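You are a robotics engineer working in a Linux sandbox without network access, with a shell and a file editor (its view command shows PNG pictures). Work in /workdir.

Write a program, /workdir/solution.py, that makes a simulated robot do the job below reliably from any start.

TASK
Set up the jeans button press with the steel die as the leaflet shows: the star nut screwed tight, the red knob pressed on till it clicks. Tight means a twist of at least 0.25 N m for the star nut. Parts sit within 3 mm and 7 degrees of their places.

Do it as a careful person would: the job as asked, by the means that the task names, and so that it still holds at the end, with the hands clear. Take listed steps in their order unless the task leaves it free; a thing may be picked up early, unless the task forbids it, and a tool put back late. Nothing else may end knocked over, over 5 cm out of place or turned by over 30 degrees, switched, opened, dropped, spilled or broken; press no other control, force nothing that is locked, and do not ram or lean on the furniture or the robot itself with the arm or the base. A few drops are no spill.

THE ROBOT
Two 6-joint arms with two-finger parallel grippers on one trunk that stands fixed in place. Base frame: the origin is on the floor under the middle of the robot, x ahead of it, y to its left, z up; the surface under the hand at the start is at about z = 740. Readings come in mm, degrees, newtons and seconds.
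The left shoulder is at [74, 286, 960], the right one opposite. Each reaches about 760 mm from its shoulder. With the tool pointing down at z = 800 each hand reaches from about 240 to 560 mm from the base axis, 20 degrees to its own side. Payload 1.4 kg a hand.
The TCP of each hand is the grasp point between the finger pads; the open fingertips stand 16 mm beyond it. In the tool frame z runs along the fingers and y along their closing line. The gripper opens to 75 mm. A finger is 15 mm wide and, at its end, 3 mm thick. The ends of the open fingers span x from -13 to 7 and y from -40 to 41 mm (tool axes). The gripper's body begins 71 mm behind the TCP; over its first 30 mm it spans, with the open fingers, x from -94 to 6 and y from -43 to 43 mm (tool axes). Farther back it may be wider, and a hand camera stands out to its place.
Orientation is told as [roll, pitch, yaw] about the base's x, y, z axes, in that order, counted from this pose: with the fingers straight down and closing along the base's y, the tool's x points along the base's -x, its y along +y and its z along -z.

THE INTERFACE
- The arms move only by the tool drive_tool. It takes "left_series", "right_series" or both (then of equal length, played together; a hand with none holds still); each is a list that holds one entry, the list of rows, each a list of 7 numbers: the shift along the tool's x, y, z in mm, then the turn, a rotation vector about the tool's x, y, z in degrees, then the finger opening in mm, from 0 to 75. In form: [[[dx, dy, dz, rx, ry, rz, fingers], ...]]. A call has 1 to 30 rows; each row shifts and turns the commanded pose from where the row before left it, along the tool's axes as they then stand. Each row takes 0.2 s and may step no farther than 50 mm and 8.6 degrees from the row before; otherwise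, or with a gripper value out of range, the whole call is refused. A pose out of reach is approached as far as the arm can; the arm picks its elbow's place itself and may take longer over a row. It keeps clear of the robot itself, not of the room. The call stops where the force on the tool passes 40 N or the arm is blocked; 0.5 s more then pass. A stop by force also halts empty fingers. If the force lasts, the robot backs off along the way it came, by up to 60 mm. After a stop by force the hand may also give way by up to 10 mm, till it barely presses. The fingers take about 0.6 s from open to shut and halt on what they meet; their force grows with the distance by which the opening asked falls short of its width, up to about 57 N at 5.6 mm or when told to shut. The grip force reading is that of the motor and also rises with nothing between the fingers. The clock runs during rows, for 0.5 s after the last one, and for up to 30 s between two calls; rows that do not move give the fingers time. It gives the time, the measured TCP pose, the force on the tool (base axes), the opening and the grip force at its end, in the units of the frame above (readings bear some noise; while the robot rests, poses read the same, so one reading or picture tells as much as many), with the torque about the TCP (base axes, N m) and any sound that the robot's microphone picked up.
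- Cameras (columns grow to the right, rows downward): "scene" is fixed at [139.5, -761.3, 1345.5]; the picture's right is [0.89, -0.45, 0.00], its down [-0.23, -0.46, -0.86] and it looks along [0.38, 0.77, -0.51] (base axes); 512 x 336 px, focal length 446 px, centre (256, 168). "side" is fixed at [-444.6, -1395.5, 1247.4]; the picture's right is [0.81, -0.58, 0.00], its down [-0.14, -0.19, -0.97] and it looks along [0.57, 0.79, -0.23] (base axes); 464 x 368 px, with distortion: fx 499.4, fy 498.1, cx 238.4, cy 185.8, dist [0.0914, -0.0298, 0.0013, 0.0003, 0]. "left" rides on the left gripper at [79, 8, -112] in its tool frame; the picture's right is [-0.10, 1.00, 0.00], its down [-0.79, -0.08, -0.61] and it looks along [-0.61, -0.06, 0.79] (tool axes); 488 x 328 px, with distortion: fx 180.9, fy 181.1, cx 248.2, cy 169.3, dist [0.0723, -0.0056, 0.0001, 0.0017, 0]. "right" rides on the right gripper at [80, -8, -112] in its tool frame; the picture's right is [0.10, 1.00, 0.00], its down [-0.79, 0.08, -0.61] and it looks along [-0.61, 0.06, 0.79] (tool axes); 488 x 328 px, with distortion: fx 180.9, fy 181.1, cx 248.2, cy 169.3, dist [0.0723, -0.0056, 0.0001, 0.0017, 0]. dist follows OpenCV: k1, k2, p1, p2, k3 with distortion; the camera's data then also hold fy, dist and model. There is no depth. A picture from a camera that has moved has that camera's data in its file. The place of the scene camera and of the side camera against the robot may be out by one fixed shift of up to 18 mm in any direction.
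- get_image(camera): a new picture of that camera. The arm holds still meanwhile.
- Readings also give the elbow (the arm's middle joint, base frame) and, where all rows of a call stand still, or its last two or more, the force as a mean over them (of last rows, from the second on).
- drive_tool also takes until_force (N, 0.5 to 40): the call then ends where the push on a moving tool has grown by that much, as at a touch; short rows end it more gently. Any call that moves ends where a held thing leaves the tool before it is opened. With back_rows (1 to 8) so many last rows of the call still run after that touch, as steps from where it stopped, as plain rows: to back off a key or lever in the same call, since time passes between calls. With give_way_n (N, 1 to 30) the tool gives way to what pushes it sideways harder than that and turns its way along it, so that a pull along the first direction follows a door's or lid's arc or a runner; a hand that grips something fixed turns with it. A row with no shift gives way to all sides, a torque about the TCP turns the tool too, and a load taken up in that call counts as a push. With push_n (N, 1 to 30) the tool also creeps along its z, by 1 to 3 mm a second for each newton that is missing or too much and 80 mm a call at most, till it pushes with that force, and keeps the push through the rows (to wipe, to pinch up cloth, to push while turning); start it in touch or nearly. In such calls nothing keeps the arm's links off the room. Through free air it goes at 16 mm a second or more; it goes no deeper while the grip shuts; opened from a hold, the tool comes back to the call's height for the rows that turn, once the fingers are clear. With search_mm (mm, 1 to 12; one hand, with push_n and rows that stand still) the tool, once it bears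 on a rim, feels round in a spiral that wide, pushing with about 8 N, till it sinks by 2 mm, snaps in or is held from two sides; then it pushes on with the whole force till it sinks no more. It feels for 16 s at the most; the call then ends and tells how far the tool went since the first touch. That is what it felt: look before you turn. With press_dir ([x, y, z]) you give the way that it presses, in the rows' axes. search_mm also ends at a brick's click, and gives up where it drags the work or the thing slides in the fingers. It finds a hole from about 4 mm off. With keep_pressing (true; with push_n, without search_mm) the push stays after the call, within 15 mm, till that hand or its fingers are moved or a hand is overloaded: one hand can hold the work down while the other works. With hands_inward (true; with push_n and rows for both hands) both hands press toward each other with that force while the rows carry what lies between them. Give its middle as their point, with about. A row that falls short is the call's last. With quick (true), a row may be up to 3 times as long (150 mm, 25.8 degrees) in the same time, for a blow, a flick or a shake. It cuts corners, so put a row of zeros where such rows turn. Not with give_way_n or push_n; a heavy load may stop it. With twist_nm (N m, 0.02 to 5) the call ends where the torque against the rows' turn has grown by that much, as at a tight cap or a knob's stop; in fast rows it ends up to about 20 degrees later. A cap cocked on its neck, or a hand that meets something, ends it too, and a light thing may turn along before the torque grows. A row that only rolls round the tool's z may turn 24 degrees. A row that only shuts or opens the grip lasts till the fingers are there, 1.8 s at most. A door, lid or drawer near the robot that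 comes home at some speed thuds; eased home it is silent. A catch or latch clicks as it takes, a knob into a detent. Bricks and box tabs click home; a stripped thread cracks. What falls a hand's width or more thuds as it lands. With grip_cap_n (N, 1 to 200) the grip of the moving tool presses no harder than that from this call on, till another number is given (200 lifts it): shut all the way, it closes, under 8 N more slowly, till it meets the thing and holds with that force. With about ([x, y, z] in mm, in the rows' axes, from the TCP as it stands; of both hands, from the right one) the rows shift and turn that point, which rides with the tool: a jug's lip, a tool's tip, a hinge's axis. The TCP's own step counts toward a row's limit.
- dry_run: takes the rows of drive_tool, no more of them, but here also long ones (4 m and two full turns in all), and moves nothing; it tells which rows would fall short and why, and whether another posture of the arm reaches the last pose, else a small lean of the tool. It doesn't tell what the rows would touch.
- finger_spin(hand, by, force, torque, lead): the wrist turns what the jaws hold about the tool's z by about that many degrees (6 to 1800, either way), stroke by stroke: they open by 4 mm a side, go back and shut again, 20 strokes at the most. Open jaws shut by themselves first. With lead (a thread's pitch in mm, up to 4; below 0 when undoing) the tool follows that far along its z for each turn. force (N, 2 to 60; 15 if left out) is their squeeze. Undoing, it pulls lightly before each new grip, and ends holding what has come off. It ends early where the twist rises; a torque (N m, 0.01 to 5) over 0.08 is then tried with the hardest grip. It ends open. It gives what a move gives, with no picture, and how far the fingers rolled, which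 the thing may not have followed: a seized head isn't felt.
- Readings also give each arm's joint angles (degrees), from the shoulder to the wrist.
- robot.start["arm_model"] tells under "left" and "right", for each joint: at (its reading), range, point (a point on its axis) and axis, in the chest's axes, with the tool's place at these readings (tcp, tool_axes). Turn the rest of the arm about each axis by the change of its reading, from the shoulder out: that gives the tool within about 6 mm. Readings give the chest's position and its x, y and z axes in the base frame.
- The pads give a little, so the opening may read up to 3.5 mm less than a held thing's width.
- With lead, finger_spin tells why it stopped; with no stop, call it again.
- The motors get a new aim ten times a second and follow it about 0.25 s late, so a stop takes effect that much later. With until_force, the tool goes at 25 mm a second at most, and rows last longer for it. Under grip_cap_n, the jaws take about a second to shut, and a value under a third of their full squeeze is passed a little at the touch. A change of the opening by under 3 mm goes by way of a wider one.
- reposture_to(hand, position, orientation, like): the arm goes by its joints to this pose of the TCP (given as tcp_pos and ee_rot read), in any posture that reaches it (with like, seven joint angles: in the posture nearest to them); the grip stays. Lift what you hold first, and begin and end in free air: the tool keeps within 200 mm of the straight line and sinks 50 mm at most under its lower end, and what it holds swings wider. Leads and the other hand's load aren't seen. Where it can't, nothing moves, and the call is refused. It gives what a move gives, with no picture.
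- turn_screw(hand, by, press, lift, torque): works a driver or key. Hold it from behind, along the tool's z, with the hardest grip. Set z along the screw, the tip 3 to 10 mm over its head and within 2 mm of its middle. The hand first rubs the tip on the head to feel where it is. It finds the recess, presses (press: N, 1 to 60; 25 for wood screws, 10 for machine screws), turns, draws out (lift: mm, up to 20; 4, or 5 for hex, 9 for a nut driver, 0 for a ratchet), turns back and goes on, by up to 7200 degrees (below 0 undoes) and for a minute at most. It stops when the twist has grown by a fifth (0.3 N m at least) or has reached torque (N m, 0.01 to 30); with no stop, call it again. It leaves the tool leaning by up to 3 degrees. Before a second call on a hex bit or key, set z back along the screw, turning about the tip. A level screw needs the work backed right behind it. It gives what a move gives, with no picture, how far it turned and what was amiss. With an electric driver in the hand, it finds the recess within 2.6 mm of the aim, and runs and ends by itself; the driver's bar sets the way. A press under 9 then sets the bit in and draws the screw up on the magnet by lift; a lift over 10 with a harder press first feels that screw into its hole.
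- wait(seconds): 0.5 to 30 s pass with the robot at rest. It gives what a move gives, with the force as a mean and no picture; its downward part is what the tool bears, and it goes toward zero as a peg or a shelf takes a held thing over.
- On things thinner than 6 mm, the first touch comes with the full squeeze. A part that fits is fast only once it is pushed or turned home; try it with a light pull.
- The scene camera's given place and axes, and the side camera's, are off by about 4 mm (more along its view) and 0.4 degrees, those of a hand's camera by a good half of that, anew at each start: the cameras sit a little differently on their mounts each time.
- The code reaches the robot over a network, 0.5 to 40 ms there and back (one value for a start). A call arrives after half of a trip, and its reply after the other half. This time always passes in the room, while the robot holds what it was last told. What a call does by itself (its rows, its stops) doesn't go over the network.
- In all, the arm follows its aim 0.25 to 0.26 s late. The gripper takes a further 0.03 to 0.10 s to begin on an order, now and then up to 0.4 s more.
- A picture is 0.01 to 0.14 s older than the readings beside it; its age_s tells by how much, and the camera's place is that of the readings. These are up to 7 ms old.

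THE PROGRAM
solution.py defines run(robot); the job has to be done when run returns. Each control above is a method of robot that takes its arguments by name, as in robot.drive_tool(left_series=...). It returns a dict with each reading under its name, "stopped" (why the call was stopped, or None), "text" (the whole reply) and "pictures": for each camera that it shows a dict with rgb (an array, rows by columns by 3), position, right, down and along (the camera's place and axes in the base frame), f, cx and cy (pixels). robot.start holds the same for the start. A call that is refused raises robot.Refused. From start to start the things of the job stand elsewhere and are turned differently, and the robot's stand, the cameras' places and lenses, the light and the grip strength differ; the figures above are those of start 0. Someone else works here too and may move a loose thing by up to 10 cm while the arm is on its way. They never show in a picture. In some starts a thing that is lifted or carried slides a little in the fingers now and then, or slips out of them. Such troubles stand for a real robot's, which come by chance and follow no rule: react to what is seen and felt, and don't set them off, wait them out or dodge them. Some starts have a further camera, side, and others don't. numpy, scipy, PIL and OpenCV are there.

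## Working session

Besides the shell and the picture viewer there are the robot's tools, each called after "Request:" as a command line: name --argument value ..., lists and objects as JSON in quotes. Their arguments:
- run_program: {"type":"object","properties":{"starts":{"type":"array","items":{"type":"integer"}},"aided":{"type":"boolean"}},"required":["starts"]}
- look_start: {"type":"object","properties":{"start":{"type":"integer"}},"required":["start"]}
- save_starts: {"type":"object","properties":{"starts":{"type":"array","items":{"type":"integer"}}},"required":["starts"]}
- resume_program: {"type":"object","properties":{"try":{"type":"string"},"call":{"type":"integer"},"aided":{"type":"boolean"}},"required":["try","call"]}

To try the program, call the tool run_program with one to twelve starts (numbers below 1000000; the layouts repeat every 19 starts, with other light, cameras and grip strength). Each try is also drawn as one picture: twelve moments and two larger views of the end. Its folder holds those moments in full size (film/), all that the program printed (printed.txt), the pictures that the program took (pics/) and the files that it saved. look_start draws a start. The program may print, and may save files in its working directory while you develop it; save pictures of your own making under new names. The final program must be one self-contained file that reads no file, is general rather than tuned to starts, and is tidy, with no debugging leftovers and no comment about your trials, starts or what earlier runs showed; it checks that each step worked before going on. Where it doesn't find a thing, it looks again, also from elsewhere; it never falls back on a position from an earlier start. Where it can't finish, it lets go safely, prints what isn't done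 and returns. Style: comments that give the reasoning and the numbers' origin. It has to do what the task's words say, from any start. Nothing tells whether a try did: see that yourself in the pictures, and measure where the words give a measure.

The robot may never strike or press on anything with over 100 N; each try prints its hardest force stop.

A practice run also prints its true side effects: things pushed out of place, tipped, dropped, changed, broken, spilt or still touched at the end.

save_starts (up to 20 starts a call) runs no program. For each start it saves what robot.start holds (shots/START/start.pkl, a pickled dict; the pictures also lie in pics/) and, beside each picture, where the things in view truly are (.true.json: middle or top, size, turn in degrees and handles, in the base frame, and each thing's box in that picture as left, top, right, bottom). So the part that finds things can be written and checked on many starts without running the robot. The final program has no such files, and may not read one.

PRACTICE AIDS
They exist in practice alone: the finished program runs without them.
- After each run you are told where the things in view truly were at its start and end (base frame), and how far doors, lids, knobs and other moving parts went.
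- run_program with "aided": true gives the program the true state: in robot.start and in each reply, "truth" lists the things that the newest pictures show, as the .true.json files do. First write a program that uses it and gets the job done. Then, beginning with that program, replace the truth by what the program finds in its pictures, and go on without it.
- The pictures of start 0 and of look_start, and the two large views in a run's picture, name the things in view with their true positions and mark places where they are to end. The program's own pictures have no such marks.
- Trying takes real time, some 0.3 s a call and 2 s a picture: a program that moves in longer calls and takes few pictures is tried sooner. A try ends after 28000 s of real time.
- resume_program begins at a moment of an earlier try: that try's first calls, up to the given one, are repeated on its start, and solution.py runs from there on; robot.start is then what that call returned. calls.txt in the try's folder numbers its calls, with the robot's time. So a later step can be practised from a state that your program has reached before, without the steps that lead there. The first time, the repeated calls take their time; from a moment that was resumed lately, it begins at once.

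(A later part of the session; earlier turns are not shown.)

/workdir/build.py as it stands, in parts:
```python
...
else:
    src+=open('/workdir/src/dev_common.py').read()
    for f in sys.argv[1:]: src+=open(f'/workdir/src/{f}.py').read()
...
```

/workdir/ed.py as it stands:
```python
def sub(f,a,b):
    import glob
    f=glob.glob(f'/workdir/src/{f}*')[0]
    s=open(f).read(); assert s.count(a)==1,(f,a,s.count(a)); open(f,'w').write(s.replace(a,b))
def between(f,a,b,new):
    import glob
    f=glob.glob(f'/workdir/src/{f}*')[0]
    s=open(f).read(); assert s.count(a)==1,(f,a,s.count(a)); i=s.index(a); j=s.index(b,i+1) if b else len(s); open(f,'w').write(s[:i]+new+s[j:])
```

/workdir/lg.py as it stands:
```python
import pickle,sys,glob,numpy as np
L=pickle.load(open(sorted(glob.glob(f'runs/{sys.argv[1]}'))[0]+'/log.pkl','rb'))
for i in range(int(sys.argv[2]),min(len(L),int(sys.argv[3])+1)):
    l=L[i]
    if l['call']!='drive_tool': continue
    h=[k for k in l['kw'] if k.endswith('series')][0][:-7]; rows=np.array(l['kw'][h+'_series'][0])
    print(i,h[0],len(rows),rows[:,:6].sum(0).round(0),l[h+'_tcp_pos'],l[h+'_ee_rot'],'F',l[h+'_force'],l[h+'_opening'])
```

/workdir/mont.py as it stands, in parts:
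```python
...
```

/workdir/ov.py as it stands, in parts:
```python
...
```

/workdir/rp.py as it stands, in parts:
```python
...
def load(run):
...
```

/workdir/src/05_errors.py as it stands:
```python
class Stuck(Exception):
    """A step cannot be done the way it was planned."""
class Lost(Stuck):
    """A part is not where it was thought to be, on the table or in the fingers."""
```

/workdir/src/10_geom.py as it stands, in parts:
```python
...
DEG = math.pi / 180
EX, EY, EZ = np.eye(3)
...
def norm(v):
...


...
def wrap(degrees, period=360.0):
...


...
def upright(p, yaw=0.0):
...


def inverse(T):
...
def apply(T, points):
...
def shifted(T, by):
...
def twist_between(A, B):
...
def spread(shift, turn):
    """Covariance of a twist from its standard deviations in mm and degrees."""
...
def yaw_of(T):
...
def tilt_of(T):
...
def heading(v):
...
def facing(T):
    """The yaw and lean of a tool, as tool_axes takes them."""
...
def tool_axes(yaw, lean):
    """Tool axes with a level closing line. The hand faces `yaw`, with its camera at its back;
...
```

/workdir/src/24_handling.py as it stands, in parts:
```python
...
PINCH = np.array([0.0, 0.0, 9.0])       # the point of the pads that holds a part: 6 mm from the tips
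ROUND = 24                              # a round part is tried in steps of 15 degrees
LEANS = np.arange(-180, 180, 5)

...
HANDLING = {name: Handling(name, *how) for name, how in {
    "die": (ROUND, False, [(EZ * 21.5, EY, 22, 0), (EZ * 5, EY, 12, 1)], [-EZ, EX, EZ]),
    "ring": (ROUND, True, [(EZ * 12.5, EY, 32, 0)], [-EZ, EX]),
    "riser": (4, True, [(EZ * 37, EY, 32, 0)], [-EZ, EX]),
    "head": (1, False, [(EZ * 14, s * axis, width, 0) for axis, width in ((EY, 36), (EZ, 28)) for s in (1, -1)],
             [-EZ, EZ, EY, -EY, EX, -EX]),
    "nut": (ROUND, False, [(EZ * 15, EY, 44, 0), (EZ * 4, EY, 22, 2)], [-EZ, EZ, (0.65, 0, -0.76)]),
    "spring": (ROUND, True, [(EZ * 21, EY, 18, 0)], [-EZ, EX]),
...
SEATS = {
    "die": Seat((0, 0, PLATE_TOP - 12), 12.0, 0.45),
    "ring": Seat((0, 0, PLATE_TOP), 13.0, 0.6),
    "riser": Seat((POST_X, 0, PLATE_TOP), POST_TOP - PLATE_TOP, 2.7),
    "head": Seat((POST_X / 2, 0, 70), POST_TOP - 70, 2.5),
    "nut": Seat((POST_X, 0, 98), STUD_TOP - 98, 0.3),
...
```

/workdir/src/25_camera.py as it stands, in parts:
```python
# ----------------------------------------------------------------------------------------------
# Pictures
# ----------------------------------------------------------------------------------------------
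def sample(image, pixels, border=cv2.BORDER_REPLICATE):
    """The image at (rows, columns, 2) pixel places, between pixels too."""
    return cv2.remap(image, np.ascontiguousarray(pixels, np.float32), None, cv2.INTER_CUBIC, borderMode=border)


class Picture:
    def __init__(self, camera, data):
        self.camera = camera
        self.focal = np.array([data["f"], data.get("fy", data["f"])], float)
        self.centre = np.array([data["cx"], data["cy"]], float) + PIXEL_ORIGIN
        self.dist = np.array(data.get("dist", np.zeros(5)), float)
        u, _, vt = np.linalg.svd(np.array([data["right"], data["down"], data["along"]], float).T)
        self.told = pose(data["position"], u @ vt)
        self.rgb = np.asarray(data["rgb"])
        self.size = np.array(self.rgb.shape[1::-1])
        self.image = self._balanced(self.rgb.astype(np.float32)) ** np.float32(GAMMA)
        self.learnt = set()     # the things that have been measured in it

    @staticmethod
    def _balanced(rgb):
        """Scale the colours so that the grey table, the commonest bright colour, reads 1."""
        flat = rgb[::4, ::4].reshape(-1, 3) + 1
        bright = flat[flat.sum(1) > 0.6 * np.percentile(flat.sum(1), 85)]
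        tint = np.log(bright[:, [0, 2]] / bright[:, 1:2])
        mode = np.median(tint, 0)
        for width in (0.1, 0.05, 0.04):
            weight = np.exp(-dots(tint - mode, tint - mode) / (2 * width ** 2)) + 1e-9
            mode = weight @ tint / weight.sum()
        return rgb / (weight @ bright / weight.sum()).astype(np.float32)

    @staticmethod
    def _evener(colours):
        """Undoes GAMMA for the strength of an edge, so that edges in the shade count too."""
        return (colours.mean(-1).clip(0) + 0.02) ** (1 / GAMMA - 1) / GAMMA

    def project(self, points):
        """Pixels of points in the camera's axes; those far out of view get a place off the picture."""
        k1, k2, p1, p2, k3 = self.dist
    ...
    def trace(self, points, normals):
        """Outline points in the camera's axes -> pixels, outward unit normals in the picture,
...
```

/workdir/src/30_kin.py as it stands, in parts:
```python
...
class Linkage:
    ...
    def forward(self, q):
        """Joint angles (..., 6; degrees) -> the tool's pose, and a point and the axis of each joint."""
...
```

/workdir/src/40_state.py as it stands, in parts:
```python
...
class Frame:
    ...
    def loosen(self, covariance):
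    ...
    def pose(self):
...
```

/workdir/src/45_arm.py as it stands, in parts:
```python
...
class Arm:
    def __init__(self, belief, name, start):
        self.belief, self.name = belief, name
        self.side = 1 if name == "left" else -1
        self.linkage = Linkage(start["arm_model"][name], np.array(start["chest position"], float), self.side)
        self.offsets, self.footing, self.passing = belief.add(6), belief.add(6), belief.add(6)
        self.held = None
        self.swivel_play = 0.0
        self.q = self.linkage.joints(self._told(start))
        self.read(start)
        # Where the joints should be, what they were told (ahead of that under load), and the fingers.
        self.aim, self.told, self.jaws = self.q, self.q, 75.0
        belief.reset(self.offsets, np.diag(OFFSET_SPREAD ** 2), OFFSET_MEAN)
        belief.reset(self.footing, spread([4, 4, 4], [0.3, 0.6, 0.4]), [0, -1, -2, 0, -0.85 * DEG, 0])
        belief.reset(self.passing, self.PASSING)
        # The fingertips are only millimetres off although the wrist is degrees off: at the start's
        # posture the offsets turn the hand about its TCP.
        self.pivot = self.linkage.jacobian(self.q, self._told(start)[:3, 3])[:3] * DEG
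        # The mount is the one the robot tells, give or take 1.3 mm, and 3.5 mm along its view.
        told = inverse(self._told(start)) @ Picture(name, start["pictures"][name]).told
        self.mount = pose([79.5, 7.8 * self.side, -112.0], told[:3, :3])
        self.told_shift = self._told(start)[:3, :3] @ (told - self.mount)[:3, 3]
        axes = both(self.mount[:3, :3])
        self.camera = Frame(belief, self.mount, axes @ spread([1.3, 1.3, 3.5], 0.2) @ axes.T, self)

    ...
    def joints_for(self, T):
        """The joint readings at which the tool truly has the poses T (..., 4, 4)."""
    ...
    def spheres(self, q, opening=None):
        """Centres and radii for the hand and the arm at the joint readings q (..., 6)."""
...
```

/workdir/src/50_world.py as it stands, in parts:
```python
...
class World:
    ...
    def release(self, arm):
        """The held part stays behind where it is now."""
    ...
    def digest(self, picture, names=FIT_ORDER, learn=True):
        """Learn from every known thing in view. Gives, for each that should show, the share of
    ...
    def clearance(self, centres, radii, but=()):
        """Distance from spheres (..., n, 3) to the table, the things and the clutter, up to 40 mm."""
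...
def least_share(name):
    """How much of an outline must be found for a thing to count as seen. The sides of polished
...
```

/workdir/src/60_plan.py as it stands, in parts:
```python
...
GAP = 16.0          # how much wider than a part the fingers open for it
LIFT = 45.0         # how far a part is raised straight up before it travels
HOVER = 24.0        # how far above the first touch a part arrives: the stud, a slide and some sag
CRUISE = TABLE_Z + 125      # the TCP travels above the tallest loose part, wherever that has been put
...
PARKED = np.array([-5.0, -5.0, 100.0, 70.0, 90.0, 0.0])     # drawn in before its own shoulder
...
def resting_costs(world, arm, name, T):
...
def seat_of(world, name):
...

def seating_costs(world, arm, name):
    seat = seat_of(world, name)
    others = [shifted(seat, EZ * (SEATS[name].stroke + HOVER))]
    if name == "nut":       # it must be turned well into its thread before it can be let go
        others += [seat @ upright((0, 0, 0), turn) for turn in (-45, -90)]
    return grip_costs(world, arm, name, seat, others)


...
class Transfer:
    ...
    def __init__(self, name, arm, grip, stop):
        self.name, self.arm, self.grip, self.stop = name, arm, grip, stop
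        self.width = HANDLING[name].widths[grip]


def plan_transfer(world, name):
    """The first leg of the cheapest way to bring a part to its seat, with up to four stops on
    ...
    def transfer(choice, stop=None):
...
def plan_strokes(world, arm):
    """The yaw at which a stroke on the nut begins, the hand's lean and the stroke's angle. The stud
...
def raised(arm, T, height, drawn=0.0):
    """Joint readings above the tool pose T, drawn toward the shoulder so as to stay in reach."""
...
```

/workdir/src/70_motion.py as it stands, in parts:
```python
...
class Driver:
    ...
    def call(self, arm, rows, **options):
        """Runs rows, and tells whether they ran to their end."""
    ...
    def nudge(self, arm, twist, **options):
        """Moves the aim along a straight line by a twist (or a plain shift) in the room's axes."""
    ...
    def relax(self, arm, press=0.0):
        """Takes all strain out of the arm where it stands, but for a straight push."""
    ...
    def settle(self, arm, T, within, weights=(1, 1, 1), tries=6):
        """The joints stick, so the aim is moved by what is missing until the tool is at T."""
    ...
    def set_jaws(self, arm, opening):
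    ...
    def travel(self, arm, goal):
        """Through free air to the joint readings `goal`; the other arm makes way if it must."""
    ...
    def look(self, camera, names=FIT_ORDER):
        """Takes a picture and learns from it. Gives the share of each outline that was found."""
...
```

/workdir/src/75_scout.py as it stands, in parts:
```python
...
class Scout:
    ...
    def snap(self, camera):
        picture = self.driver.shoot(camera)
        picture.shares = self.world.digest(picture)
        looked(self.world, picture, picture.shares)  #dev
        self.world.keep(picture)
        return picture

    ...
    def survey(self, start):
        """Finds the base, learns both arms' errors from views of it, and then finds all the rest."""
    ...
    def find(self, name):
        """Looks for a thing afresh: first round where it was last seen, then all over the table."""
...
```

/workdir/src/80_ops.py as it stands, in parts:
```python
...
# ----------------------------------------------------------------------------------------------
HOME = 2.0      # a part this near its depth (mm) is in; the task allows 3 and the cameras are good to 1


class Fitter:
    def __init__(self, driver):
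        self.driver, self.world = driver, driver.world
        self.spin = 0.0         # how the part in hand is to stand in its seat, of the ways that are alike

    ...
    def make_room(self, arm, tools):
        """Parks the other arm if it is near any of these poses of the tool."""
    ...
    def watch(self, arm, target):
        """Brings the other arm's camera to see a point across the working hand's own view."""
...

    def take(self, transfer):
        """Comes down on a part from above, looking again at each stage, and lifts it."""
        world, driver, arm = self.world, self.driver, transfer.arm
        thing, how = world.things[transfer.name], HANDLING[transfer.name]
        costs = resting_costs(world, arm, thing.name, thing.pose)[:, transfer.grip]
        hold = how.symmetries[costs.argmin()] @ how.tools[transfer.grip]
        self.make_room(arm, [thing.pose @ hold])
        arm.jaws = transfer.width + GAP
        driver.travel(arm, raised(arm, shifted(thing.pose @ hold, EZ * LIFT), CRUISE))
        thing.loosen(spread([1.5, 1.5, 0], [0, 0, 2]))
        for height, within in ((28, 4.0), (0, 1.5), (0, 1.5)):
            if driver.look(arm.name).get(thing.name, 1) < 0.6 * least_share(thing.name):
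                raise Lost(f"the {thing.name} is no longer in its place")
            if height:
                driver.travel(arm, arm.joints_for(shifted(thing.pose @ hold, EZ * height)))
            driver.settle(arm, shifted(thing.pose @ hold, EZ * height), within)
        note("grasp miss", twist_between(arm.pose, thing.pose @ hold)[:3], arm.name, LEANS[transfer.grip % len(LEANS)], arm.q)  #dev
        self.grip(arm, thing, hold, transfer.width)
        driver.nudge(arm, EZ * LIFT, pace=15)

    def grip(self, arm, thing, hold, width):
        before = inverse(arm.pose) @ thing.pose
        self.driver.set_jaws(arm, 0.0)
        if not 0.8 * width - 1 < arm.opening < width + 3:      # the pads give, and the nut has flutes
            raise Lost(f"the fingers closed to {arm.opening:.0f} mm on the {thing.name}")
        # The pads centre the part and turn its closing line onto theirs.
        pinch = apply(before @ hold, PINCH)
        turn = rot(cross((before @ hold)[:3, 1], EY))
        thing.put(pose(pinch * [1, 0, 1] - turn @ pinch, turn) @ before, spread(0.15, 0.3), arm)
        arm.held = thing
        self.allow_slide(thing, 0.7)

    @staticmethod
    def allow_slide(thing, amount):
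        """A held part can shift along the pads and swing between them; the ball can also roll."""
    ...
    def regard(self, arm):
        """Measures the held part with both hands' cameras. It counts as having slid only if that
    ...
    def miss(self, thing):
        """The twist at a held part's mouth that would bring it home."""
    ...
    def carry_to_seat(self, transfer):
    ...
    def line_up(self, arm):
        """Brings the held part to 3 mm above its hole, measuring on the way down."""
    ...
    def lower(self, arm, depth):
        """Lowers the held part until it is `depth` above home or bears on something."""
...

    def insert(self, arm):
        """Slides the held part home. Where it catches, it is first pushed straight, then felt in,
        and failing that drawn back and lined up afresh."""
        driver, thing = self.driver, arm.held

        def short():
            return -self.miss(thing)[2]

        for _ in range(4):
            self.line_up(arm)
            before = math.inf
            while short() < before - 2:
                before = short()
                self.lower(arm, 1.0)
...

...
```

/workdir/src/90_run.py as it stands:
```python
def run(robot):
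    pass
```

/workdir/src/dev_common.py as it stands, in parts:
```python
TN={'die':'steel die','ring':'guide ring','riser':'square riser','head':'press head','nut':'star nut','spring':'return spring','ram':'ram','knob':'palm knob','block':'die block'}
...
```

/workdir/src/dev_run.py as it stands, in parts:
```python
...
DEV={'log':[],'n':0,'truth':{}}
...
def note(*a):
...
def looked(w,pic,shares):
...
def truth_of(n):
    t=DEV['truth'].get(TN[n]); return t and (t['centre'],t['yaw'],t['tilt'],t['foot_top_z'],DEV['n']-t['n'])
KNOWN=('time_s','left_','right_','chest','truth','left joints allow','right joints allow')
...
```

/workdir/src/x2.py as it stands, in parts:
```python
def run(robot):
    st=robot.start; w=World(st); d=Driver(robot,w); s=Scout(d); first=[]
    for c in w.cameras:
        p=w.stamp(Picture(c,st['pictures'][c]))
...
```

```bash
cd /workdir; python3 - <<'E'
from ed import *
sub('dev_run',"t=DEV['truth'].get(TN[n]);","t=DEV['truth'].get(TN.get(n));")
sub('75','''        picture.shares = self.world.digest(picture)
        looked(self.world, picture, picture.shares)  #dev
''','''        shares = self.world.digest(picture)
        looked(self.world, picture, shares)  #dev
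''')
open('/workdir/src/x2.py','w').write('''def run(robot):
    w=World(robot.start); d=Driver(robot,w); s=Scout(d); s.survey(robot.start); report(w)
''')
open('/workdir/src/dev_common.py','a').write('''def report(w):
    for n in TN:
        t=DEV['truth'].get(TN[n])
        if n not in w.things: note('RESULT',n,'MISSING',t and t['centre'])
        elif t:
            T=w.things[n].pose; note('RESULT',n,round(norm(w.things[n].middle-t['centre'])),f"t{tilt_of(T):.0f}/{t['tilt']}" if tilt_of(T)>2 or t['tilt'] else '',round(wrap(yaw_of(T)-90-t['yaw'])) if n=='head' else '')
''')
sub('60','''        self.width = HANDLING[name].widths[grip]
''','''        self.width = HANDLING[name].widths[grip]
        self.origin = None      # the tool's pose when the part was taken
''')
sub('60','''def seating_costs(''','''def height_in_seat(world, name):
    """How far above home a part stands in its hole or on its post; None if it is elsewhere."""
    thing = world.things[name]
    off = thing.middle - apply(seat_of(world, name), thing.shape.middle)
    inside = norm(off[:2]) < 5 and -6 < off[2] < SEATS[name].stroke + 2 and abs(thing.pose[2, 2]) > 0.96
    return off[2] if inside else None


def seating_costs(''')
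between('80','    def take(self, transfer):','    def grip(','''    def take(self, transfer, just_found):
        """Comes down on a part from above, looking again at each stage, and lifts it."""
        world, driver, arm = self.world, self.driver, transfer.arm
        thing, how = world.things[transfer.name], HANDLING[transfer.name]
        costs = resting_costs(world, arm, thing.name, thing.pose)[:, transfer.grip]
        hold = how.symmetries[costs.argmin()] @ how.tools[transfer.grip]
        self.make_room(arm, [thing.pose @ hold])
        arm.jaws = transfer.width + GAP
        driver.travel(arm, raised(arm, shifted(thing.pose @ hold, EZ * LIFT), CRUISE))
        thing.loosen(spread([1.5, 1.5, 0], [0, 0, 2]))
        # It may have been moved meanwhile, so the first look must show it well. Closer in, and where
        # close-ups have only just shown it, a weak outline is put down to shade or glare.
        for height, within, enough in ((28, 4.0, 0.6 if just_found else 1.1), (0, 1.5, 0.5), (0, 1.5, 0.4)):
            if driver.look(arm.name).get(thing.name, 1) < enough * least_share(thing.name):
                raise Lost(f"the {thing.name} does not show in its place")
            if height:
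                driver.travel(arm, arm.joints_for(shifted(thing.pose @ hold, EZ * height)))
            driver.settle(arm, shifted(thing.pose @ hold, EZ * height), within)
        note("grasp miss", twist_between(arm.pose, thing.pose @ hold)[:3], arm.name, LEANS[transfer.grip % len(LEANS)], arm.q)  #dev
        transfer.origin = arm.pose
        self.grip(arm, thing, hold, transfer.width)
        self.lift(arm)

    def lift(self, arm):
        """Straight up, until a held part is out of any hole that it is in."""
        height = height_in_seat(self.world, arm.held.name) if arm.held else None
        self.driver.nudge(arm, EZ * (LIFT if height is None else SEATS[arm.held.name].stroke + HOVER - height), pace=15)

''')
sub('80','''        self.allow_slide(thing, 0.7)
''','''        arm.width = width
        self.allow_slide(thing, 0.7)
''')
sub('80','''        arm.held = thing
        arm.width = width
''','''        arm.held, arm.width = thing, width
''')
sub('45','''        self.held = None
''','''        self.held, self.width = None, 0.0       # the part in the fingers, and how wide it is there
''')
between('80','    def insert(self, arm):',None,'''    def feel_in(self, arm):
        down = arm.linkage.forward(arm.told)[0][:3, :3].T @ -EZ
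        self.driver.call(arm, [[0] * 7] * 3, push_n=8, search_mm=4, press_dir=down.tolist())
        note("search", self.miss(arm.held) * [1, 1, 1, 57, 57, 57], arm.force)  #dev

    def clicked(self):
        return "snap" in self.driver.sounds or "click" in self.driver.sounds

    def insert(self, arm):
        """Slides the held part home. Where it catches, it is first pushed straight, then felt in,
        and failing that drawn back and lined up afresh."""
        driver, thing = self.driver, arm.held

        def short():
            return -self.miss(thing)[2]

        for _ in range(3):
            self.line_up(arm)
            before = math.inf
            while short() < before - 2:
                before = short()
                self.lower(arm, 1.0)
                caught = short()
                driver.relax(arm, press=4.0)
                note("pressed", self.miss(thing) * [1, 1, 1, 57, 57, 57], arm.force)  #dev
                if short() > max(HOME, caught - 2):
                    self.feel_in(arm)
                driver.relax(arm)
                if short() < HOME:
                    self.regard(arm)       # the fingers may have gone on without the part
                    if short() < HOME:
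                        return
            driver.nudge(arm, EZ * (SEATS[thing.name].stroke + 12 - short()), pace=8)
        raise Stuck(f"the {thing.name} does not go in")

    def press_on(self, arm):
        """Presses the knob onto the ram's pin until it clicks. The ram sinks on its spring meanwhile,
        so depth tells nothing, and it is let up again before the fingers open."""
        driver, knob = self.driver, arm.held
        for _ in range(3):
            self.line_up(arm)
            driver.sounds = ""
            self.lower(arm, 1.0)
            for press in range(4, 30, 3):
                if self.clicked():
                    driver.relax(arm)
                    driver.nudge(arm, EZ * max(self.miss(knob)[2], 0), pace=5)
                    return
                driver.relax(arm, press=press)
                note("pressed", press, self.miss(knob) * [1, 1, 1, 57, 57, 57], arm.force)  #dev
                if press == 10 and not self.clicked():
                    self.feel_in(arm)
            driver.relax(arm)
            driver.nudge(arm, EZ * (SEATS["knob"].stroke + 12 + self.miss(knob)[2]), pace=5)
        raise Stuck("the knob does not click")

    def let_go(self, arm):
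        """Opens the fingers without a jolt: the part's weight is handed over first."""
        self.driver.relax(arm, press=SEATS[arm.held.name].weight)
        self.world.release(arm)
        self.driver.set_jaws(arm, arm.width + GAP)

    def withdraw(self, arm, thing):
        """Draws the open fingers up off a part, and makes sure that it has stayed where it was left."""
        self.driver.nudge(arm, EZ * 30, pace=15)
        shares = [self.driver.look(each.name).get(thing.name, 0) for each in (arm, self.world.other(arm))]
        note("left", self.miss(thing) * [1, 1, 1, 57, 57, 57], truth_of(thing.name))  #dev
        if max(shares) < least_share(thing.name):
            raise Lost(f"the {thing.name} does not show where it was left")

    def set_down(self, transfer):
        driver, arm = self.driver, transfer.arm
        thing, how = arm.held, HANDLING[transfer.name]
        costs = resting_costs(self.world, arm, thing.name, transfer.stop)[:, transfer.grip]
        wanted = transfer.stop @ how.symmetries[costs.argmin()] @ how.tools[transfer.grip]
        stop = min(transfer.stop @ how.symmetries, key=lambda T: norm((T - wanted @ thing.local)[:3, :3]))
        self.make_room(arm, [wanted])
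        driver.travel(arm, arm.joints_for(shifted(stop @ inverse(thing.local), EZ * HOVER)))
        self.watch(arm, thing.middle)
        self.regard(arm)
        driver.settle(arm, shifted(stop @ inverse(thing.local), EZ * 3), 1.5)
        driver.nudge(arm, EZ * -7, pace=3)

    def put_back(self, transfer):
        """Returns a part that cannot be fitted as it is held to where it was taken. It may hang lower
        than it did, so it is lowered until the hand falls behind its aim."""
        driver, arm = self.driver, transfer.arm
        if height_in_seat(self.world, transfer.name) is not None:
            self.lift(arm)
        driver.travel(arm, arm.joints_for(shifted(transfer.origin, EZ * 30)))
        for height in range(27, -7, -3):
            if arm.pose[2, 3] - transfer.origin[2, 3] > height + 10:
                break
            driver.nudge(arm, EZ * -3, still=1)
        self.let_go(arm)

    def turn_nut(self, arm, by):
        """Turns the held nut clockwise by so many degrees about the stud, pressing lightly. Tells
        whether it is tight."""
        driver, axis, first = self.driver, seat_of(self.world, "nut"), arm.pose

        def arc(angle):
            return [axis @ upright((0, 0, 0), -a) @ inverse(axis) @ arm.pose for a in np.linspace(0, angle, 30)]

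        def gone():
            return -twist_between(first, arm.pose)[5] / DEG

        tight = 0
        for _ in range(12):
            whole = driver.trace(arm, arc(by - gone()), turn=4.5, press=3.0, still=2, twist_nm=0.5)
            note("turn", whole, gone(), arm.force, arm.torque, arm.opening, truth_of("nut"))  #dev
            if whole and arm.torque[2] < 0.25:
                break
            # Friction in the joints also ends a stroke now and then. Only a tight nut makes the
            # torque go on rising as the hand turns on in small steps.
            for step in range(40):
                driver.trace(arm, arc(3), still=2)
                note("more", gone(), arm.force, arm.torque, arm.opening)  #dev
                tight = tight + 1 if arm.torque[2] > TIGHT else 0
                if tight > 1 or (step > 0 and arm.torque[2] < 0.2):
                    break
            if tight > 1 or gone() > by - 15:
                break
        self.turned += gone()
        return tight > 1

    def start_nut(self, arm):
        """Sets the nut on the stud and gives it a quarter turn. A light pull then raises the soft
        arm by about 2 mm if the thread has taken, and by over twice that if it has not."""
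        driver, nut = self.driver, arm.held
        for attempt in range(3):
            self.line_up(arm)
            self.lower(arm, SEATS["nut"].stroke - 2)
            driver.relax(arm, press=3.0)
            note("pressed", self.miss(nut) * [1, 1, 1, 57, 57, 57], arm.force)  #dev
            if attempt:
                self.feel_in(arm)
            driver.travel(self.world.other(arm), PARKED)
            self.turned = 0.0
            self.turn_nut(arm, 90)
            low = arm.pose[2, 3]
            driver.relax(arm, press=-4.0)
            note("pull", arm.pose[2, 3] - low, arm.force, truth_of("nut"))  #dev
            if arm.pose[2, 3] - low < 3.7:
                return
            self.turned = 0.0
            driver.nudge(arm, EZ * 15, pace=8)
            driver.travel(arm, arm.joints_for(shifted(self.seat("nut"), EZ * 30) @ inverse(nut.local)))
            self.watch(arm, nut.middle)
        raise Stuck("the nut does not take the thread")

    def tighten(self, arm):
        """Screws the started nut down stroke by stroke; the open fingers are round it or above it."""
        world, driver, nut = self.world, self.driver, self.world.things["nut"]
        seat = seat_of(world, "nut")
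        outward = heading(seat[:3, 3] - arm.linkage.foot)
        start, lean, span = plan_strokes(world, arm)
        note("strokes", start, lean, span)  #dev
        while not self.tight:
            if self.turned > 2 * 360 * SEATS["nut"].stroke / PITCH:
                self.turned = 0.0
                raise Stuck("the nut turns without getting tight")
            height = max(SEATS["nut"].stroke - self.turned / 360 * PITCH, 0)

            def tool(yaw, lean):
                return pose(seat[:3, 3] + EZ * (height + 15), tool_axes(yaw, lean)) @ pose(-PINCH)

            if norm(arm.pose[:3, 3] - nut.middle) > 25:
                self.make_room(arm, [tool(start, lean), tool(start - span, lean)])
                arm.jaws = STAR + GAP
                driver.travel(arm, arm.joints_for(shifted(tool(start, lean), EZ * 28)))
            else:
                now, leaning = facing(arm.pose)
                way = np.linspace([wrap(now - outward), leaning], [wrap(start - outward), lean], 30)
                driver.trace(arm, [arm.pose, *(tool(outward + a, b) for a, b in way)])
            driver.look(arm.name, ["base", "head", "riser", "block", "nut"])
            note("nut", self.turned, height, self.miss(nut)[:3], truth_of("nut"))  #dev
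            driver.settle(arm, tool(start, lean), 1.5)
            self.grip(arm, nut, inverse(nut.pose) @ tool(start, lean), STAR)
            self.tight = self.turn_nut(arm, span)
            self.let_go(arm)
        note("tight", self.turned)  #dev

    def is_done(self, name):
        """Does the part stand in its seat, and is it fast if it has to be?"""
        height = height_in_seat(self.world, name)
        if name in ("nut", "knob"):
            return height is not None and height < 2 * HOME and (self.tight if name == "nut" else self.clicked())
        return height is not None and height < 1.5 * HOME

    def advance(self, name, just_found):
        """One leg of a part's way: to a stop on the table, or into its seat."""
        thing = self.world.things[name]
        if height_in_seat(self.world, name) is None or self.tight:
            self.turned = 0.0
        if not (name == "nut" and self.turned):
            self.transfer = plan_transfer(self.world, name)
            self.take(self.transfer, just_found)
            if self.transfer.stop is None:
                self.carry_to_seat(self.transfer)
                {"nut": self.start_nut, "knob": self.press_on}.get(name, self.insert)(self.transfer.arm)
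            else:
                self.set_down(self.transfer)
            self.let_go(self.transfer.arm)
        if name == "nut" and self.turned:
            self.tighten(self.transfer.arm)
        self.withdraw(self.transfer.arm, thing)

    def free_hands(self):
        """After a mishap: nothing stays in the fingers, and both hands are up in the clear."""
        for arm in self.world.arms.values():
            if arm.held and not (arm.held.name == "nut" and self.turned):
                self.put_back(self.transfer)
            elif arm.held:
                self.let_go(arm)
            if arm.jaws == 0:
                self.driver.relax(arm)
                self.driver.set_jaws(arm, min(max(arm.opening, self.transfer.width) + GAP, 75))
            if self.world.clearance(*arm.spheres(arm.q)).min() < 15:
                self.driver.nudge(arm, EZ * 35, pace=15)


''')
sub('80','''HOME = 2.0      # a part this near its depth (mm) is in; the task allows 3 and the cameras are good to 1
''','''HOME = 2.0      # a part this near its depth (mm) is in; the task allows 3 and the cameras are good to 1
PITCH = 1.5     # of the stud's M10 thread
TIGHT = 0.8     # N m as read: the 0.25 asked for, and room for the joints' friction in the reading
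''')
sub('80','''        self.spin = 0.0         # how''','''        self.transfer = None    # the leg that is under way
        self.turned, self.tight = 0.0, False        # the nut's degrees since its thread took
        self.spin = 0.0         # how''')
sub('24','''LEANS = np''','''STAR = 44.0                             # the width of the nut's star
LEANS = np''')
sub('24','(EZ * 15, EY, 44, 0)','(EZ * 15, EY, STAR, 0)')
open('/workdir/src/90_run.py','w').write('''# ----------------------------------------------------------------------------------------------
# The job
# ----------------------------------------------------------------------------------------------
LEGS = 12       # for one part: stops on the table and new tries after mishaps


def bring(scout, fitter, name):
    """Works on one part until it is seen to be in its seat."""
    world = fitter.world
    for _ in range(LEGS):
        for other in [other for other, thing in world.things.items() if thing.misses > 2]:
            if other == "block" or height_in_seat(world, other) is None:
                note("MISSED", other)  #dev
                scout.find(other)
        just_found = name not in world.things or world.things[name].misses
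        if just_found:
            scout.find(name)
        if fitter.is_done(name):
            return
        try:
            fitter.advance(name, just_found)
        except Stuck as trouble:
            print(f"{trouble}; trying again")
            note("EXC", repr(trouble), truth_of(name))  #dev
            fitter.free_hands()
            world.things[name].misses = 1
    raise Stuck(f"the {name} could not be fitted")


def run(robot):
    world = World(robot.start)
    driver = Driver(robot, world)
    scout, fitter = Scout(driver), Fitter(driver)
    scout.survey(robot.start)
    report(world)  #dev
    for name in SEATS:
        note("=====", name)  #dev
        bring(scout, fitter, name)
    for arm in world.arms.values():
        driver.travel(arm, PARKED)
    print("done")
''')
between('90','def bring(','def run(','''def bring(scout, fitter, name):
    """Works on one part until it is seen to be in its seat."""
    world, unsure = fitter.world, name not in fitter.world.things
    for _ in range(LEGS):
        if unsure:
            scout.find(name)
        if fitter.is_done(name):
            return
        try:
            fitter.advance(name, just_found=unsure)
            unsure = False
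        except Stuck as trouble:
            print(f"{trouble}; trying again")
            note("EXC", repr(trouble), truth_of(name))  #dev
            fitter.free_hands()
            unsure = True
    raise Stuck(f"the {name} could not be fitted")


''')
sub('90','''        note("=====", name)  #dev
''','''        note("=====", name, {n: t.misses for n, t in world.things.items() if t.misses})  #dev
''')
E
python3 build.py
```

```text
2261 lines
```

Request:
run_program --starts '[2,3]' --aided true

```text
start 2: the program ran to its end; ended at 776 s after 473 calls; force stops 0; side effects: none; picture: runs/014_start2/film.png
truly, at the start (base frame, mm): steel die middle [466.0, 104.0, 753.0], turned 142.0 degrees; guide ring middle [334.0, -19.0, 749.0], turned -69.0 degrees; square riser middle [628.0, -60.0, 765.0], turned -3.0 degrees; press head middle [444.0, 265.0, 754.0], turned 30.0 degrees; return spring middle [290.0, -216.0, 754.0], turned -102.0 degrees; ram middle [468.0, -196.0, 783.0], turned 34.0 degrees; star nut middle [592.0, 191.0, 750.0], turned -36.0 degrees; palm knob middle [544.0, -207.0, 756.0], turned -52.0 degrees; yellow t-shirt middle [406.0, -336.0, 761.0], its own corners (two of the hem, then the upper outer ends) [[339.0, -299.0, 742.0], [456.0, -421.0, 742.0], [464.0, -389.0, 780.0], [356.0, -232.0, 741.0]], the middle of its top edge [503.0, -355.0, 744.0], 24% lying open; eyelet die middle [480.0, -115.0, 771.0], turned -90.0 degrees; die block middle [480.0, -115.0, 755.0], turned -90.0 degrees
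truly, at the end (base frame, mm): steel die middle [465.0, 30.0, 761.0], turned 13.0 degrees; guide ring middle [465.0, 29.0, 769.0], turned -108.0 degrees; square riser middle [541.0, 30.0, 785.0], turned 0.0 degrees; press head middle [503.0, 30.0, 824.0], turned -90.0 degrees; return spring middle [290.0, -216.0, 754.0], turned -102.0 degrees; ram middle [468.0, -196.0, 783.0], turned 34.0 degrees; star nut middle [541.0, 30.0, 848.0], turned -91.0 degrees; palm knob middle [544.0, -207.0, 756.0], turned -52.0 degrees; eyelet die middle [480.0, -115.0, 771.0], turned -90.0 degrees; die block middle [480.0, -115.0, 755.0], turned -90.0 degrees; leaflet middle [789.0, -69.0, 873.0], turned -97.0 degrees; yellow t-shirt middle [406.0, -336.0, 761.0], its own corners (two of the hem, then the upper outer ends) [[339.0, -299.0, 742.0], [456.0, -421.0, 742.0], [464.0, -389.0, 780.0], [356.0, -232.0, 741.0]], the middle of its top edge [503.0, -355.0, 744.0], 24% lying open
the die does not show in its place; trying again
the riser slipped out of the fingers; trying again
the left arm is at the end of its reach; trying again
CRASH .py", line 1575, in trace
    raise Stuck(f"the {arm.name} arm is at the end of its reach")
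<run_path>.Stuck: the left arm is at the end of its reach

start 3: the program ran to its end; ended at 200 s after 56 calls; force stops 1, the hardest at 43 N; side effects: none; picture: runs/014_start3/film.png
truly, at the start (base frame, mm): steel die middle [438.0, -113.0, 753.0], turned 85.0 degrees; guide ring middle [407.0, 96.0, 749.0], turned -105.0 degrees; square riser middle [633.0, 68.0, 765.0], turned -63.0 degrees; press head middle [443.0, 213.0, 754.0], turned 49.0 degrees; return spring middle [378.0, -239.0, 754.0], turned -12.0 degrees; ram middle [523.0, 122.0, 783.0], turned -42.0 degrees; star nut middle [323.0, -125.0, 750.0], turned 77.0 degrees; palm knob middle [370.0, -2.0, 756.0], turned -106.0 degrees; eyelet die middle [480.0, -165.0, 771.0], turned -90.0 degrees; yellow t-shirt middle [406.0, -387.0, 761.0], its own corners (two of the hem, then the upper outer ends) [[339.0, -349.0, 742.0], [456.0, -472.0, 742.0], [464.0, -439.0, 780.0], [356.0, -282.0, 741.0]], the middle of its top edge [503.0, -406.0, 744.0], 24% lying open; die block middle [480.0, -165.0, 755.0], turned -90.0 degrees
truly, at the end (base frame, mm): steel die middle [438.0, -113.0, 753.0], turned 85.0 degrees; guide ring middle [407.0, 96.0, 749.0], turned -105.0 degrees; square riser middle [633.0, 68.0, 765.0], turned -63.0 degrees; press head middle [443.0, 213.0, 754.0], turned 49.0 degrees; return spring middle [378.0, -239.0, 754.0], turned -12.0 degrees; ram middle [529.0, 91.0, 750.0], turned 4.0 degrees; star nut middle [323.0, -125.0, 750.0], turned 77.0 degrees; palm knob middle [370.0, -2.0, 756.0], turned -106.0 degrees; yellow t-shirt middle [406.0, -387.0, 761.0], its own corners (two of the hem, then the upper outer ends) [[339.0, -349.0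, 742.0], [456.0, -472.0, 742.0], [464.0, -439.0, 780.0], [356.0, -282.0, 741.0]], the middle of its top edge [503.0, -406.0, 744.0], 24% lying open; eyelet die middle [480.0, -165.0, 771.0], turned -90.0 degrees; die block middle [480.0, -165.0, 755.0], turned -90.0 degrees
CRASH olution.py", line 1615, in travel
    raise Stuck(f"the {arm.name} arm was stopped on its way")
<run_path>.Stuck: the left arm was stopped on its way
```

```bash
cd /workdir; cat > sm.sh <<'E'
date; for r in runs/$1_*; do echo "## ${r#runs/}" $(grep -h RESULT $r/notes.txt | cut -d' ' -f3- | tr '\n' '|') $(grep ===== $r/notes.txt | tail -1) $(tail -1 $r/notes.txt); grep -h "DROPPED\|Error\|EXC\|^Stuck\|^Lost\|Refused\|\.Stuck\|\.Lost" $r/notes.txt | cut -c1-170 | head -${2:-6}; done
E
sh sm.sh 014
```

```text
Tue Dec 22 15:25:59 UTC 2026
## 014_start2 die 2 |ring 2 |riser 3 |head 3 -1|nut 3 |spring 2 |ram 3 |knob 3 |block 7 | [282] ===== nut {} [473] cpu 167 calls 473
[52] EXC Lost('the die does not show in its place') ([400.0, 113.0, 751.0], 82.0, 90, [736.0, 766.0], 0)
[163] EXC Lost('the riser slipped out of the fingers') ([628.0, -59.0, 765.0], -5.0, 0, [740.0, 790.0], 0)
[473] EXC Stuck('the left arm is at the end of its reach') ([541.0, 30.0, 848.0], -91.0, 0, [838.0, 859.0], 0)
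<run_path>.Stuck: the left arm is at the end of its reach
<run_path>.Stuck: the left arm is at the end of its reach
## 014_start3 [56] cpu 129 calls 56
<run_path>.Stuck: the left arm was stopped on its way
```

```bash
cd /workdir; grep -v "^ \|Traceback" runs/014_start3/notes.txt | cut -c1-190; python3 lg.py 014_start3 52 56
```

```text
[3]   look left base:0.85
[5]   look left base:0.86
[8]   look right base:0.84
[10]   look right base:0.82
[10] leaflet 0.55 [ 700.8  -119.95  740.  ] -3.0
[13]   look left base:0.89
[15]   look left base:0.91
[17]   look left base:0.85
[20]   look right base:0.73
[22]   look right base:0.86
[24]   look right base:0.56
[24] leaflet 0.52 [ 691.87 -113.99  740.  ] -3.1
[27]   look left base:0.83
[27] try head 0.66 0.69 [] [446.4 214.3 754. ]
[27] FOUND head 0.69 [446.47 214.06 754.  ] 0.0 138.41 ([443.0, 213.0, 754.0], 49.0, 0, [740.0, 768.0], 0)
[27] try block 0.73 0.73 [] [ 480.4 -163.7  762. ]
[27] FOUND block 0.73 [ 480.59 -163.88  762.01] 0.0 179.59 ([480.0, -165.0, 755.0], -90.0, 0, [740.0, 770.0], 0)
[29]   look left base:0.74
[31]   look left base:0.83 block:0.73
[31] try riser 0.63 0.62 [np.float64(0.25)] [635.4  68.3 765.5]
[31] FOUND riser 0.62 [635.63  67.63 765.49] 0.0 25.89 ([633.0, 68.0, 765.0], -63.0, 0, [740.0, 790.0], 0)
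[33]   look left base:0.89 block:0.90 riser:0.64
[36]   look right base:0.74 head:0.78 riser:0.51
[36] try knob 0.69 0.66 [] [372.4   0.3 756.5]
[36] FOUND knob 0.66 [372.3   -0.47 756.5 ] 0.0 -0.0 ([370.0, -2.0, 756.0], -106.0, 0, [740.0, 773.0], 0)
[38]   look right base:0.89 head:0.76 block:0.89 knob:0.62
[38] try nut 0.56 0.55 [] [ 324.4  -122.7   749.85]
[38] FOUND nut 0.55 [ 323.95 -122.67  749.84] 0.0 46.35 ([323.0, -125.0, 750.0], 77.0, 0, [740.0, 761.0], 0)
[41]   look left base:0.87 head:0.97 block:0.91 riser:0.76 knob:0.65 nut:0.48
[43]   look left base:0.77 head:0.89 block:0.82 knob:0.73 nut:0.52
[43] try ring 0.76 0.75 [] [409.4   98.3  748.85]
[43] FOUND ring 0.75 [409.67  97.43 748.85] 0.0 6.27 ([407.0, 96.0, 749.0], -105.0, 0, [740.0, 758.0], 0)
[46]   look right base:0.69 head:0.76 block:0.84 riser:0.89 knob:0.84 nut:0.51 ring:0.88
[46] try spring 0.65 0.66 [np.float64(0.47), np.float64(0.34)] [ 377.4 -236.7  753.6]
[46] FOUND spring 0.66 [ 377.49 -236.98  753.59] 0.0 -7.1 ([378.0, -239.0, 754.0], -12.0, 0, [740.0, 768.0], 0)
[46] try ram 0.49 0.5 [np.float64(0.3)] [526.4  121.3  782.75]
[48]   look right base:0.79 block:0.81 riser:0.97 nut:0.43 spring:0.87
[50]   look right block:0.80
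[50] try ram 0.48 0.37 [np.float64(0.37)] [ 490.4 -387.7  750.1]
[50] try ram 0.44 0.4 [np.float64(0.37)] [ 496.4 -400.7  750.1]
[53]   look left base:0.91 head:0.96 block:0.92 knob:0.85 nut:0.39 ring:0.98
[55]   look left base:0.37 head:0.13 block:0.43 riser:0.58 knob:0.28 nut:0.21 ring:0.14
[55] try ram 0.43 0.37 [np.float64(0.23)] [237.4  336.3  782.75]
[56]   TEXT stops so far: 1, the hardest at 43 N / stopped in row 9 (left hand): the force on the tool passed its limit at 43 N (the readings are from after the stop) (reset)
<run_path>.Stuck: the left arm was stopped on its way

[56] cpu 129 calls 56
52 l 6 [ 91.  38. 135.   0.  16.  16.] [255.4, 367.4, 875.9] [1.5, 1.2, -10.6] F [3.8, -0.1, 0.3] 75.1
54 l 10 [-37.  35.  14.  14. -21.  60.] [250.8, 304.3, 892.1] [-27.5, -29.0, -46.9] F [-1.9, -26.7, 14.5] 75.1
56 l 9 [ 30.  31. -21.  -2.  13.  -2.] [241.7, 289.7, 902.0] [-38.7, -26.2, -38.8] F [3.6, 0.2, -0.2] 75.1
```

```bash
cd /workdir; f=runs/014_start2/notes.txt; grep "try\|FOUND\|leaflet" $f | cut -c1-170; grep -A8 "plan riser" $f | head -12 | cut -c1-220; grep "strokes\|pull" $f| cut -c1-170; grep -B12 "EXC Stuck" $f | cut -c1-170; grep File $f | cut -d, -f2-; python3 lg.py 014_start2 160 163; python3 lg.py 014_start2 470 473
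```

```text
[10] leaflet 0.55 [693.33 -57.23 740.  ] -6.6
[24] leaflet 0.53 [700.5  -47.05 740.  ] -7.0
[26] try head 0.68 0.67 [] [444.52 262.63 754.  ]
[26] FOUND head 0.67 [444.79 262.44 754.  ] 0.0 119.56 ([444.0, 265.0, 754.0], 30.0, 0, [740.0, 768.0], 0)
[26] try block 0.7 0.7 [] [ 479.52 -117.37  762.  ]
[26] FOUND block 0.7 [ 479.95 -117.55  762.  ] 0.0 -0.06 ([480.0, -115.0, 755.0], -90.0, 0, [740.0, 770.0], 0)
[29] try riser 0.63 0.64 [np.float64(0.27)] [627.52 -62.37 765.5 ]
[29] FOUND riser 0.64 [627.62 -62.74 765.49] 0.0 -2.83 ([628.0, -60.0, 765.0], -3.0, 0, [740.0, 790.0], 0)
[32] try knob 0.68 0.66 [] [ 543.52 -210.37  756.5 ]
[32] FOUND knob 0.66 [ 543.9  -210.07  756.49] 0.0 -5.47 ([544.0, -207.0, 756.0], -52.0, 0, [740.0, 773.0], 0)
[35] try nut 0.56 0.54 [] [592.52 187.63 749.85]
[35] FOUND nut 0.54 [593.29 188.09 749.85] 0.0 -6.04 ([592.0, 191.0, 750.0], -36.0, 0, [740.0, 761.0], 0)
[40] try ring 0.75 0.75 [] [334.52 -20.37 748.85]
[40] FOUND ring 0.75 [335.05 -21.16 748.84] 0.0 -6.27 ([334.0, -19.0, 749.0], -69.0, 0, [740.0, 758.0], 0)
[44] try spring 0.67 0.61 [np.float64(0.47), np.float64(0.34)] [ 290.52 -217.37  753.6 ]
[44] FOUND spring 0.61 [ 289.84 -217.68  753.6 ] 0.0 -0.0 ([290.0, -216.0, 754.0], -102.0, 0, [740.0, 768.0], 0)
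[44] try ram 0.58 0.59 [np.float64(0.28)] [ 467.52 -198.37  782.75]
[44] FOUND ram 0.59 [ 467.96 -198.88  782.72] 0.0 -2.66 ([468.0, -196.0, 783.0], 34.0, 0, [740.0, 826.0], 0)
[47] try die 0.59 0.59 [] [466.52 101.63 753.  ]
[47] FOUND die 0.59 [467.06 101.76 753.  ] 0.0 7.17 ([466.0, 104.0, 753.0], 142.0, 0, [740.0, 766.0], 0)
[65] try die 0.53 0.53 [] [397.74 112.01 751.  ]
[65] FOUND die 0.53 [400.8  111.03 751.  ] 90.0 171.12 ([400.0, 113.0, 751.0], 82.0, 90, [736.0, 766.0], 0)
[176] try riser 0.6 0.62 [] [628.78 -61.87 765.5 ]
[176] FOUND riser 0.62 [628.37 -62.8  765.49] 0.0 84.8 ([628.0, -59.0, 765.0], -5.0, 0, [740.0, 790.0], 0)
    try: _run(Spy(robot))
[148] plan riser 2.79
[151]   look right riser:0.48
[153]   look right block:0.94 riser:0.49
[160]   look right base:0.85 block:0.85 riser:0.72
[160] grasp miss [-0.21 -0.64  0.42] right 40 [ 26.65  62.43  59.82  18.43 107.72  26.43]
[163]   TEXT stopped in row 3 (right hand): the held thing left the tool (reset)
[163] EXC Lost('the riser slipped out of the fingers') ([628.0, -59.0, 765.0], -5.0, 0, [740.0, 790.0], 0)
[168]   look right base:0.70 block:0.76 nut:0.38
[170]   look right base:0.83 head:0.76 block:0.84 knob:0.78 nut:0.62 ring:0.91
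--
[176] plan riser 2.83
[179]   look right riser:0.48
[314] pull 1.51 [-1.8  2.1 -4. ] ([541.0, 30.0, 856.0], -105.0, 0, [845.0, 866.0], 0)
[316] strokes 29.83 45 120.0
[461] more 99.5 [-1.3 -0.6  0.3] [ 0.06 -0.27  0.41] 37.9
[462] more 102.12 [-5.6  1.9  0. ] [ 0.09 -0.44  0.58] 37.9
[463] more 104.54 [-5.  -0.8 -0.5] [ 0.25 -0.16  0.59] 37.9
[464] more 107.66 [-4.5 -0.9 -0.1] [ 0.1  -0.29  0.73] 37.9
[465] more 110.05 [-4.2 -1.6  0. ] [ 0.35 -0.02  0.66] 38.0
[466] more 112.92 [-0.2 -3.2  0.5] [0.39 0.04 0.71] 38.0
[467] more 115.31 [-3.1 -1.7  0.7] [0.4  0.2  0.79] 38.2
[468] more 118.29 [-4.9 -0.6  0.2] [0.5  0.04 0.93] 38.2
[469] more 121.0 [-3.2 -2.4 -1. ] [0.47 0.43 0.66] 38.4
[470] more 122.9 [-1.1 -4.2  0.1] [0.49 0.48 0.95] 38.6
[471] more 125.4 [12.9 -8.2  0.7] [0.75 0.72 1.16] 38.7
[473] tight 1888.9
[473] EXC Stuck('the left arm is at the end of its reach') ([541.0, 30.0, 848.0], -91.0, 0, [838.0, 859.0], 0)
 line 2191, in bring
 line 2160, in advance
 line 2018, in withdraw
 line 1582, in nudge
 line 1575, in trace
 line 2257, in run
 line 2209, in run
 line 2196, in bring
 line 2173, in free_hands
 line 1582, in nudge
 line 1575, in trace
161 r 1 [0. 0. 0. 0. 0. 0.] [623.4, -53.6, 793.0] [5.6, -42.4, -8.4] F [3.6, 1.2, -0.5] 31.8
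162 r 7 [-55.  12. -39.  -1.  -3.   1.] [628.8, -52.0, 846.7] [7.5, -43.8, -9.5] F [-0.3, -0.7, -0.6] 10.2
163 r 9 [  23.   93. -110.   -2.    2.   -1.] [631.9, -48.8, 880.6] [9.5, -46.1, -11.0] F [0.2, 0.0, 0.4] 0.0
470 l 4 [-0. -0. -0.  2. -0.  2.] [545.5, 34.4, 855.9] [-0.3, -44.3, -94.3] F [-1.1, -4.2, 0.1] 38.6
471 l 6 [-0. -1. -0.  2. -0.  2.] [546.1, 34.0, 856.4] [-0.9, -44.9, -96.4] F [12.9, -8.2, 0.7] 38.7
472 l 7 [ 5.  1.  1. -2.  2. -7.] [545.8, 33.9, 855.6] [-1.2, -45.1, -95.3] F [0.9, -0.5, 1.4] 38.8
473 l 1 [0. 0. 0. 0. 0. 0.] [545.6, 34.0, 855.5] [-1.2, -45.0, -95.4] F [0.4, -0.2, -0.1] 59.8
```

```bash
cd /workdir; python3 - <<'E'
import pickle
L=pickle.load(open('runs/014_start3/log.pkl','rb'))
last=None
for i,l in enumerate(L):
    for t in l.get('truth',[]):
        if t['name']=='ram' and t['centre']!=last: print(i,t['centre'],t['tilt']); last=t['centre']
for i in range(25,57):
    l=L[i]
    if l['call']=='drive_tool':
        h=[k for k in l['kw'] if k.endswith('series')][0][:-7]
        if h=='left': print(i,h,l[h+'_tcp_pos'],l[h+'_ee_rot'],l[h+'_joint angles'],l[h+'_elbow'],l[h+'_force'])
L=pickle.load(open('runs/014_start2/log.pkl','rb'))
print(L[473]['left_joint angles'],L[0]['arm_model']['left']['range'])
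for i in (161,162): print(L[i]['right_grip_force'],L[i]['time_s'])
E
python3 ov.py 014_start3 2 0.6 - 053 055; ls runs/014_start3/film
```

```text
0 [523.0, 122.0, 783.0] 0
28 [529.0, 91.0, 750.0] 85
26 left [427.6, 280.6, 856.6] [-4.5, -45.7, -87.9] [-10.3, 34.8, 0.0, 92.6, 67.0, 46.0, -105.9] [225.5, 329.9, 1178.9] [-1.0, -0.9, 2.0]
28 left [585.3, 60.3, 859.8] [3.0, -47.6, -0.9] [29.7, 46.0, 0.0, 77.3, 14.0, 113.6, 20.8] [242.7, 196.1, 1143.0] [5.5, -2.4, 1.4]
30 left [604.7, 102.1, 855.8] [0.9, -46.0, -59.5] [13.9, 50.7, 0.0, 68.0, 24.8, 59.8, -35.0] [277.5, 247.4, 1127.8] [-5.3, 1.3, -0.8]
32 left [364.9, -3.2, 861.1] [1.5, -21.5, -45.4] [45.4, 28.9, 0.0, 95.9, 33.7, 91.5, 0.1] [165.8, 196.6, 1190.2] [2.4, -2.5, 0.2]
34 left [326.9, 322.4, 1019.9] [0.1, -15.3, 4.8] [-4.7, -4.8, 0.0, 99.4, 70.1, 90.2, 0.1] [55.6, 300.5, 1220.6] [4.0, 0.4, 1.0]
40 left [365.4, 115.3, 866.3] [1.7, -34.7, -29.9] [32.4, 5.0, 0.0, 131.0, 9.4, 93.2, 2.1] [94.7, 277.5, 1222.7] [-0.1, 0.2, 1.5]
42 left [454.2, 45.5, 862.1] [-2.5, -13.7, -145.0] [33.5, 53.5, 0.0, 52.5, 81.4, 78.2, -112.5] [252.4, 173.2, 1116.3] [-5.8, 3.6, -1.4]
44 left [325.5, 321.4, 1018.2] [0.0, -14.8, 4.4] [-4.6, -4.7, 0.0, 99.7, 70.2, 89.9, -0.2] [58.7, 302.5, 1222.2] [-0.2, -0.3, -0.6]
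52 left [255.4, 367.4, 875.9] [1.5, 1.2, -10.6] [-12.7, 0.0, 0.0, 129.3, 51.2, 91.8, -23.3] [81.1, 304.0, 1224.7] [3.8, -0.1, 0.3]
54 left [250.8, 304.3, 892.1] [-27.5, -29.0, -46.9] [-19.8, 3.3, 0.0, 126.6, 68.3, 54.7, -79.8] [92.9, 311.7, 1225.2] [-1.9, -26.7, 14.5]
56 left [241.7, 289.7, 902.0] [-38.7, -26.2, -38.8] [-19.3, 8.0, 0.0, 123.5, 75.0, 51.5, -76.9] [113.2, 320.8, 1222.1] [3.6, 0.2, -0.2]
[19.9, 65.6, 0.0, 36.5, 65.4, 46.4, -71.0] [[-148.0, 173.0], [-88.0, 118.0], [0.0, 0.0], [2.0, 175.0], [-88.0, 88.0], [2.0, 178.0], [-118.0, 118.0]]
56.9 314.2
0.1 316.1
00_0s.png
01_12s.png
02_18s.png
03_33s.png
04_39s.png
05_79s.png
06_104s.png
07_120s.png
08_127s.png
09_152s.png
10_181s.png
11_200s.png
```

View /workdir/runs/014_start3/film.png

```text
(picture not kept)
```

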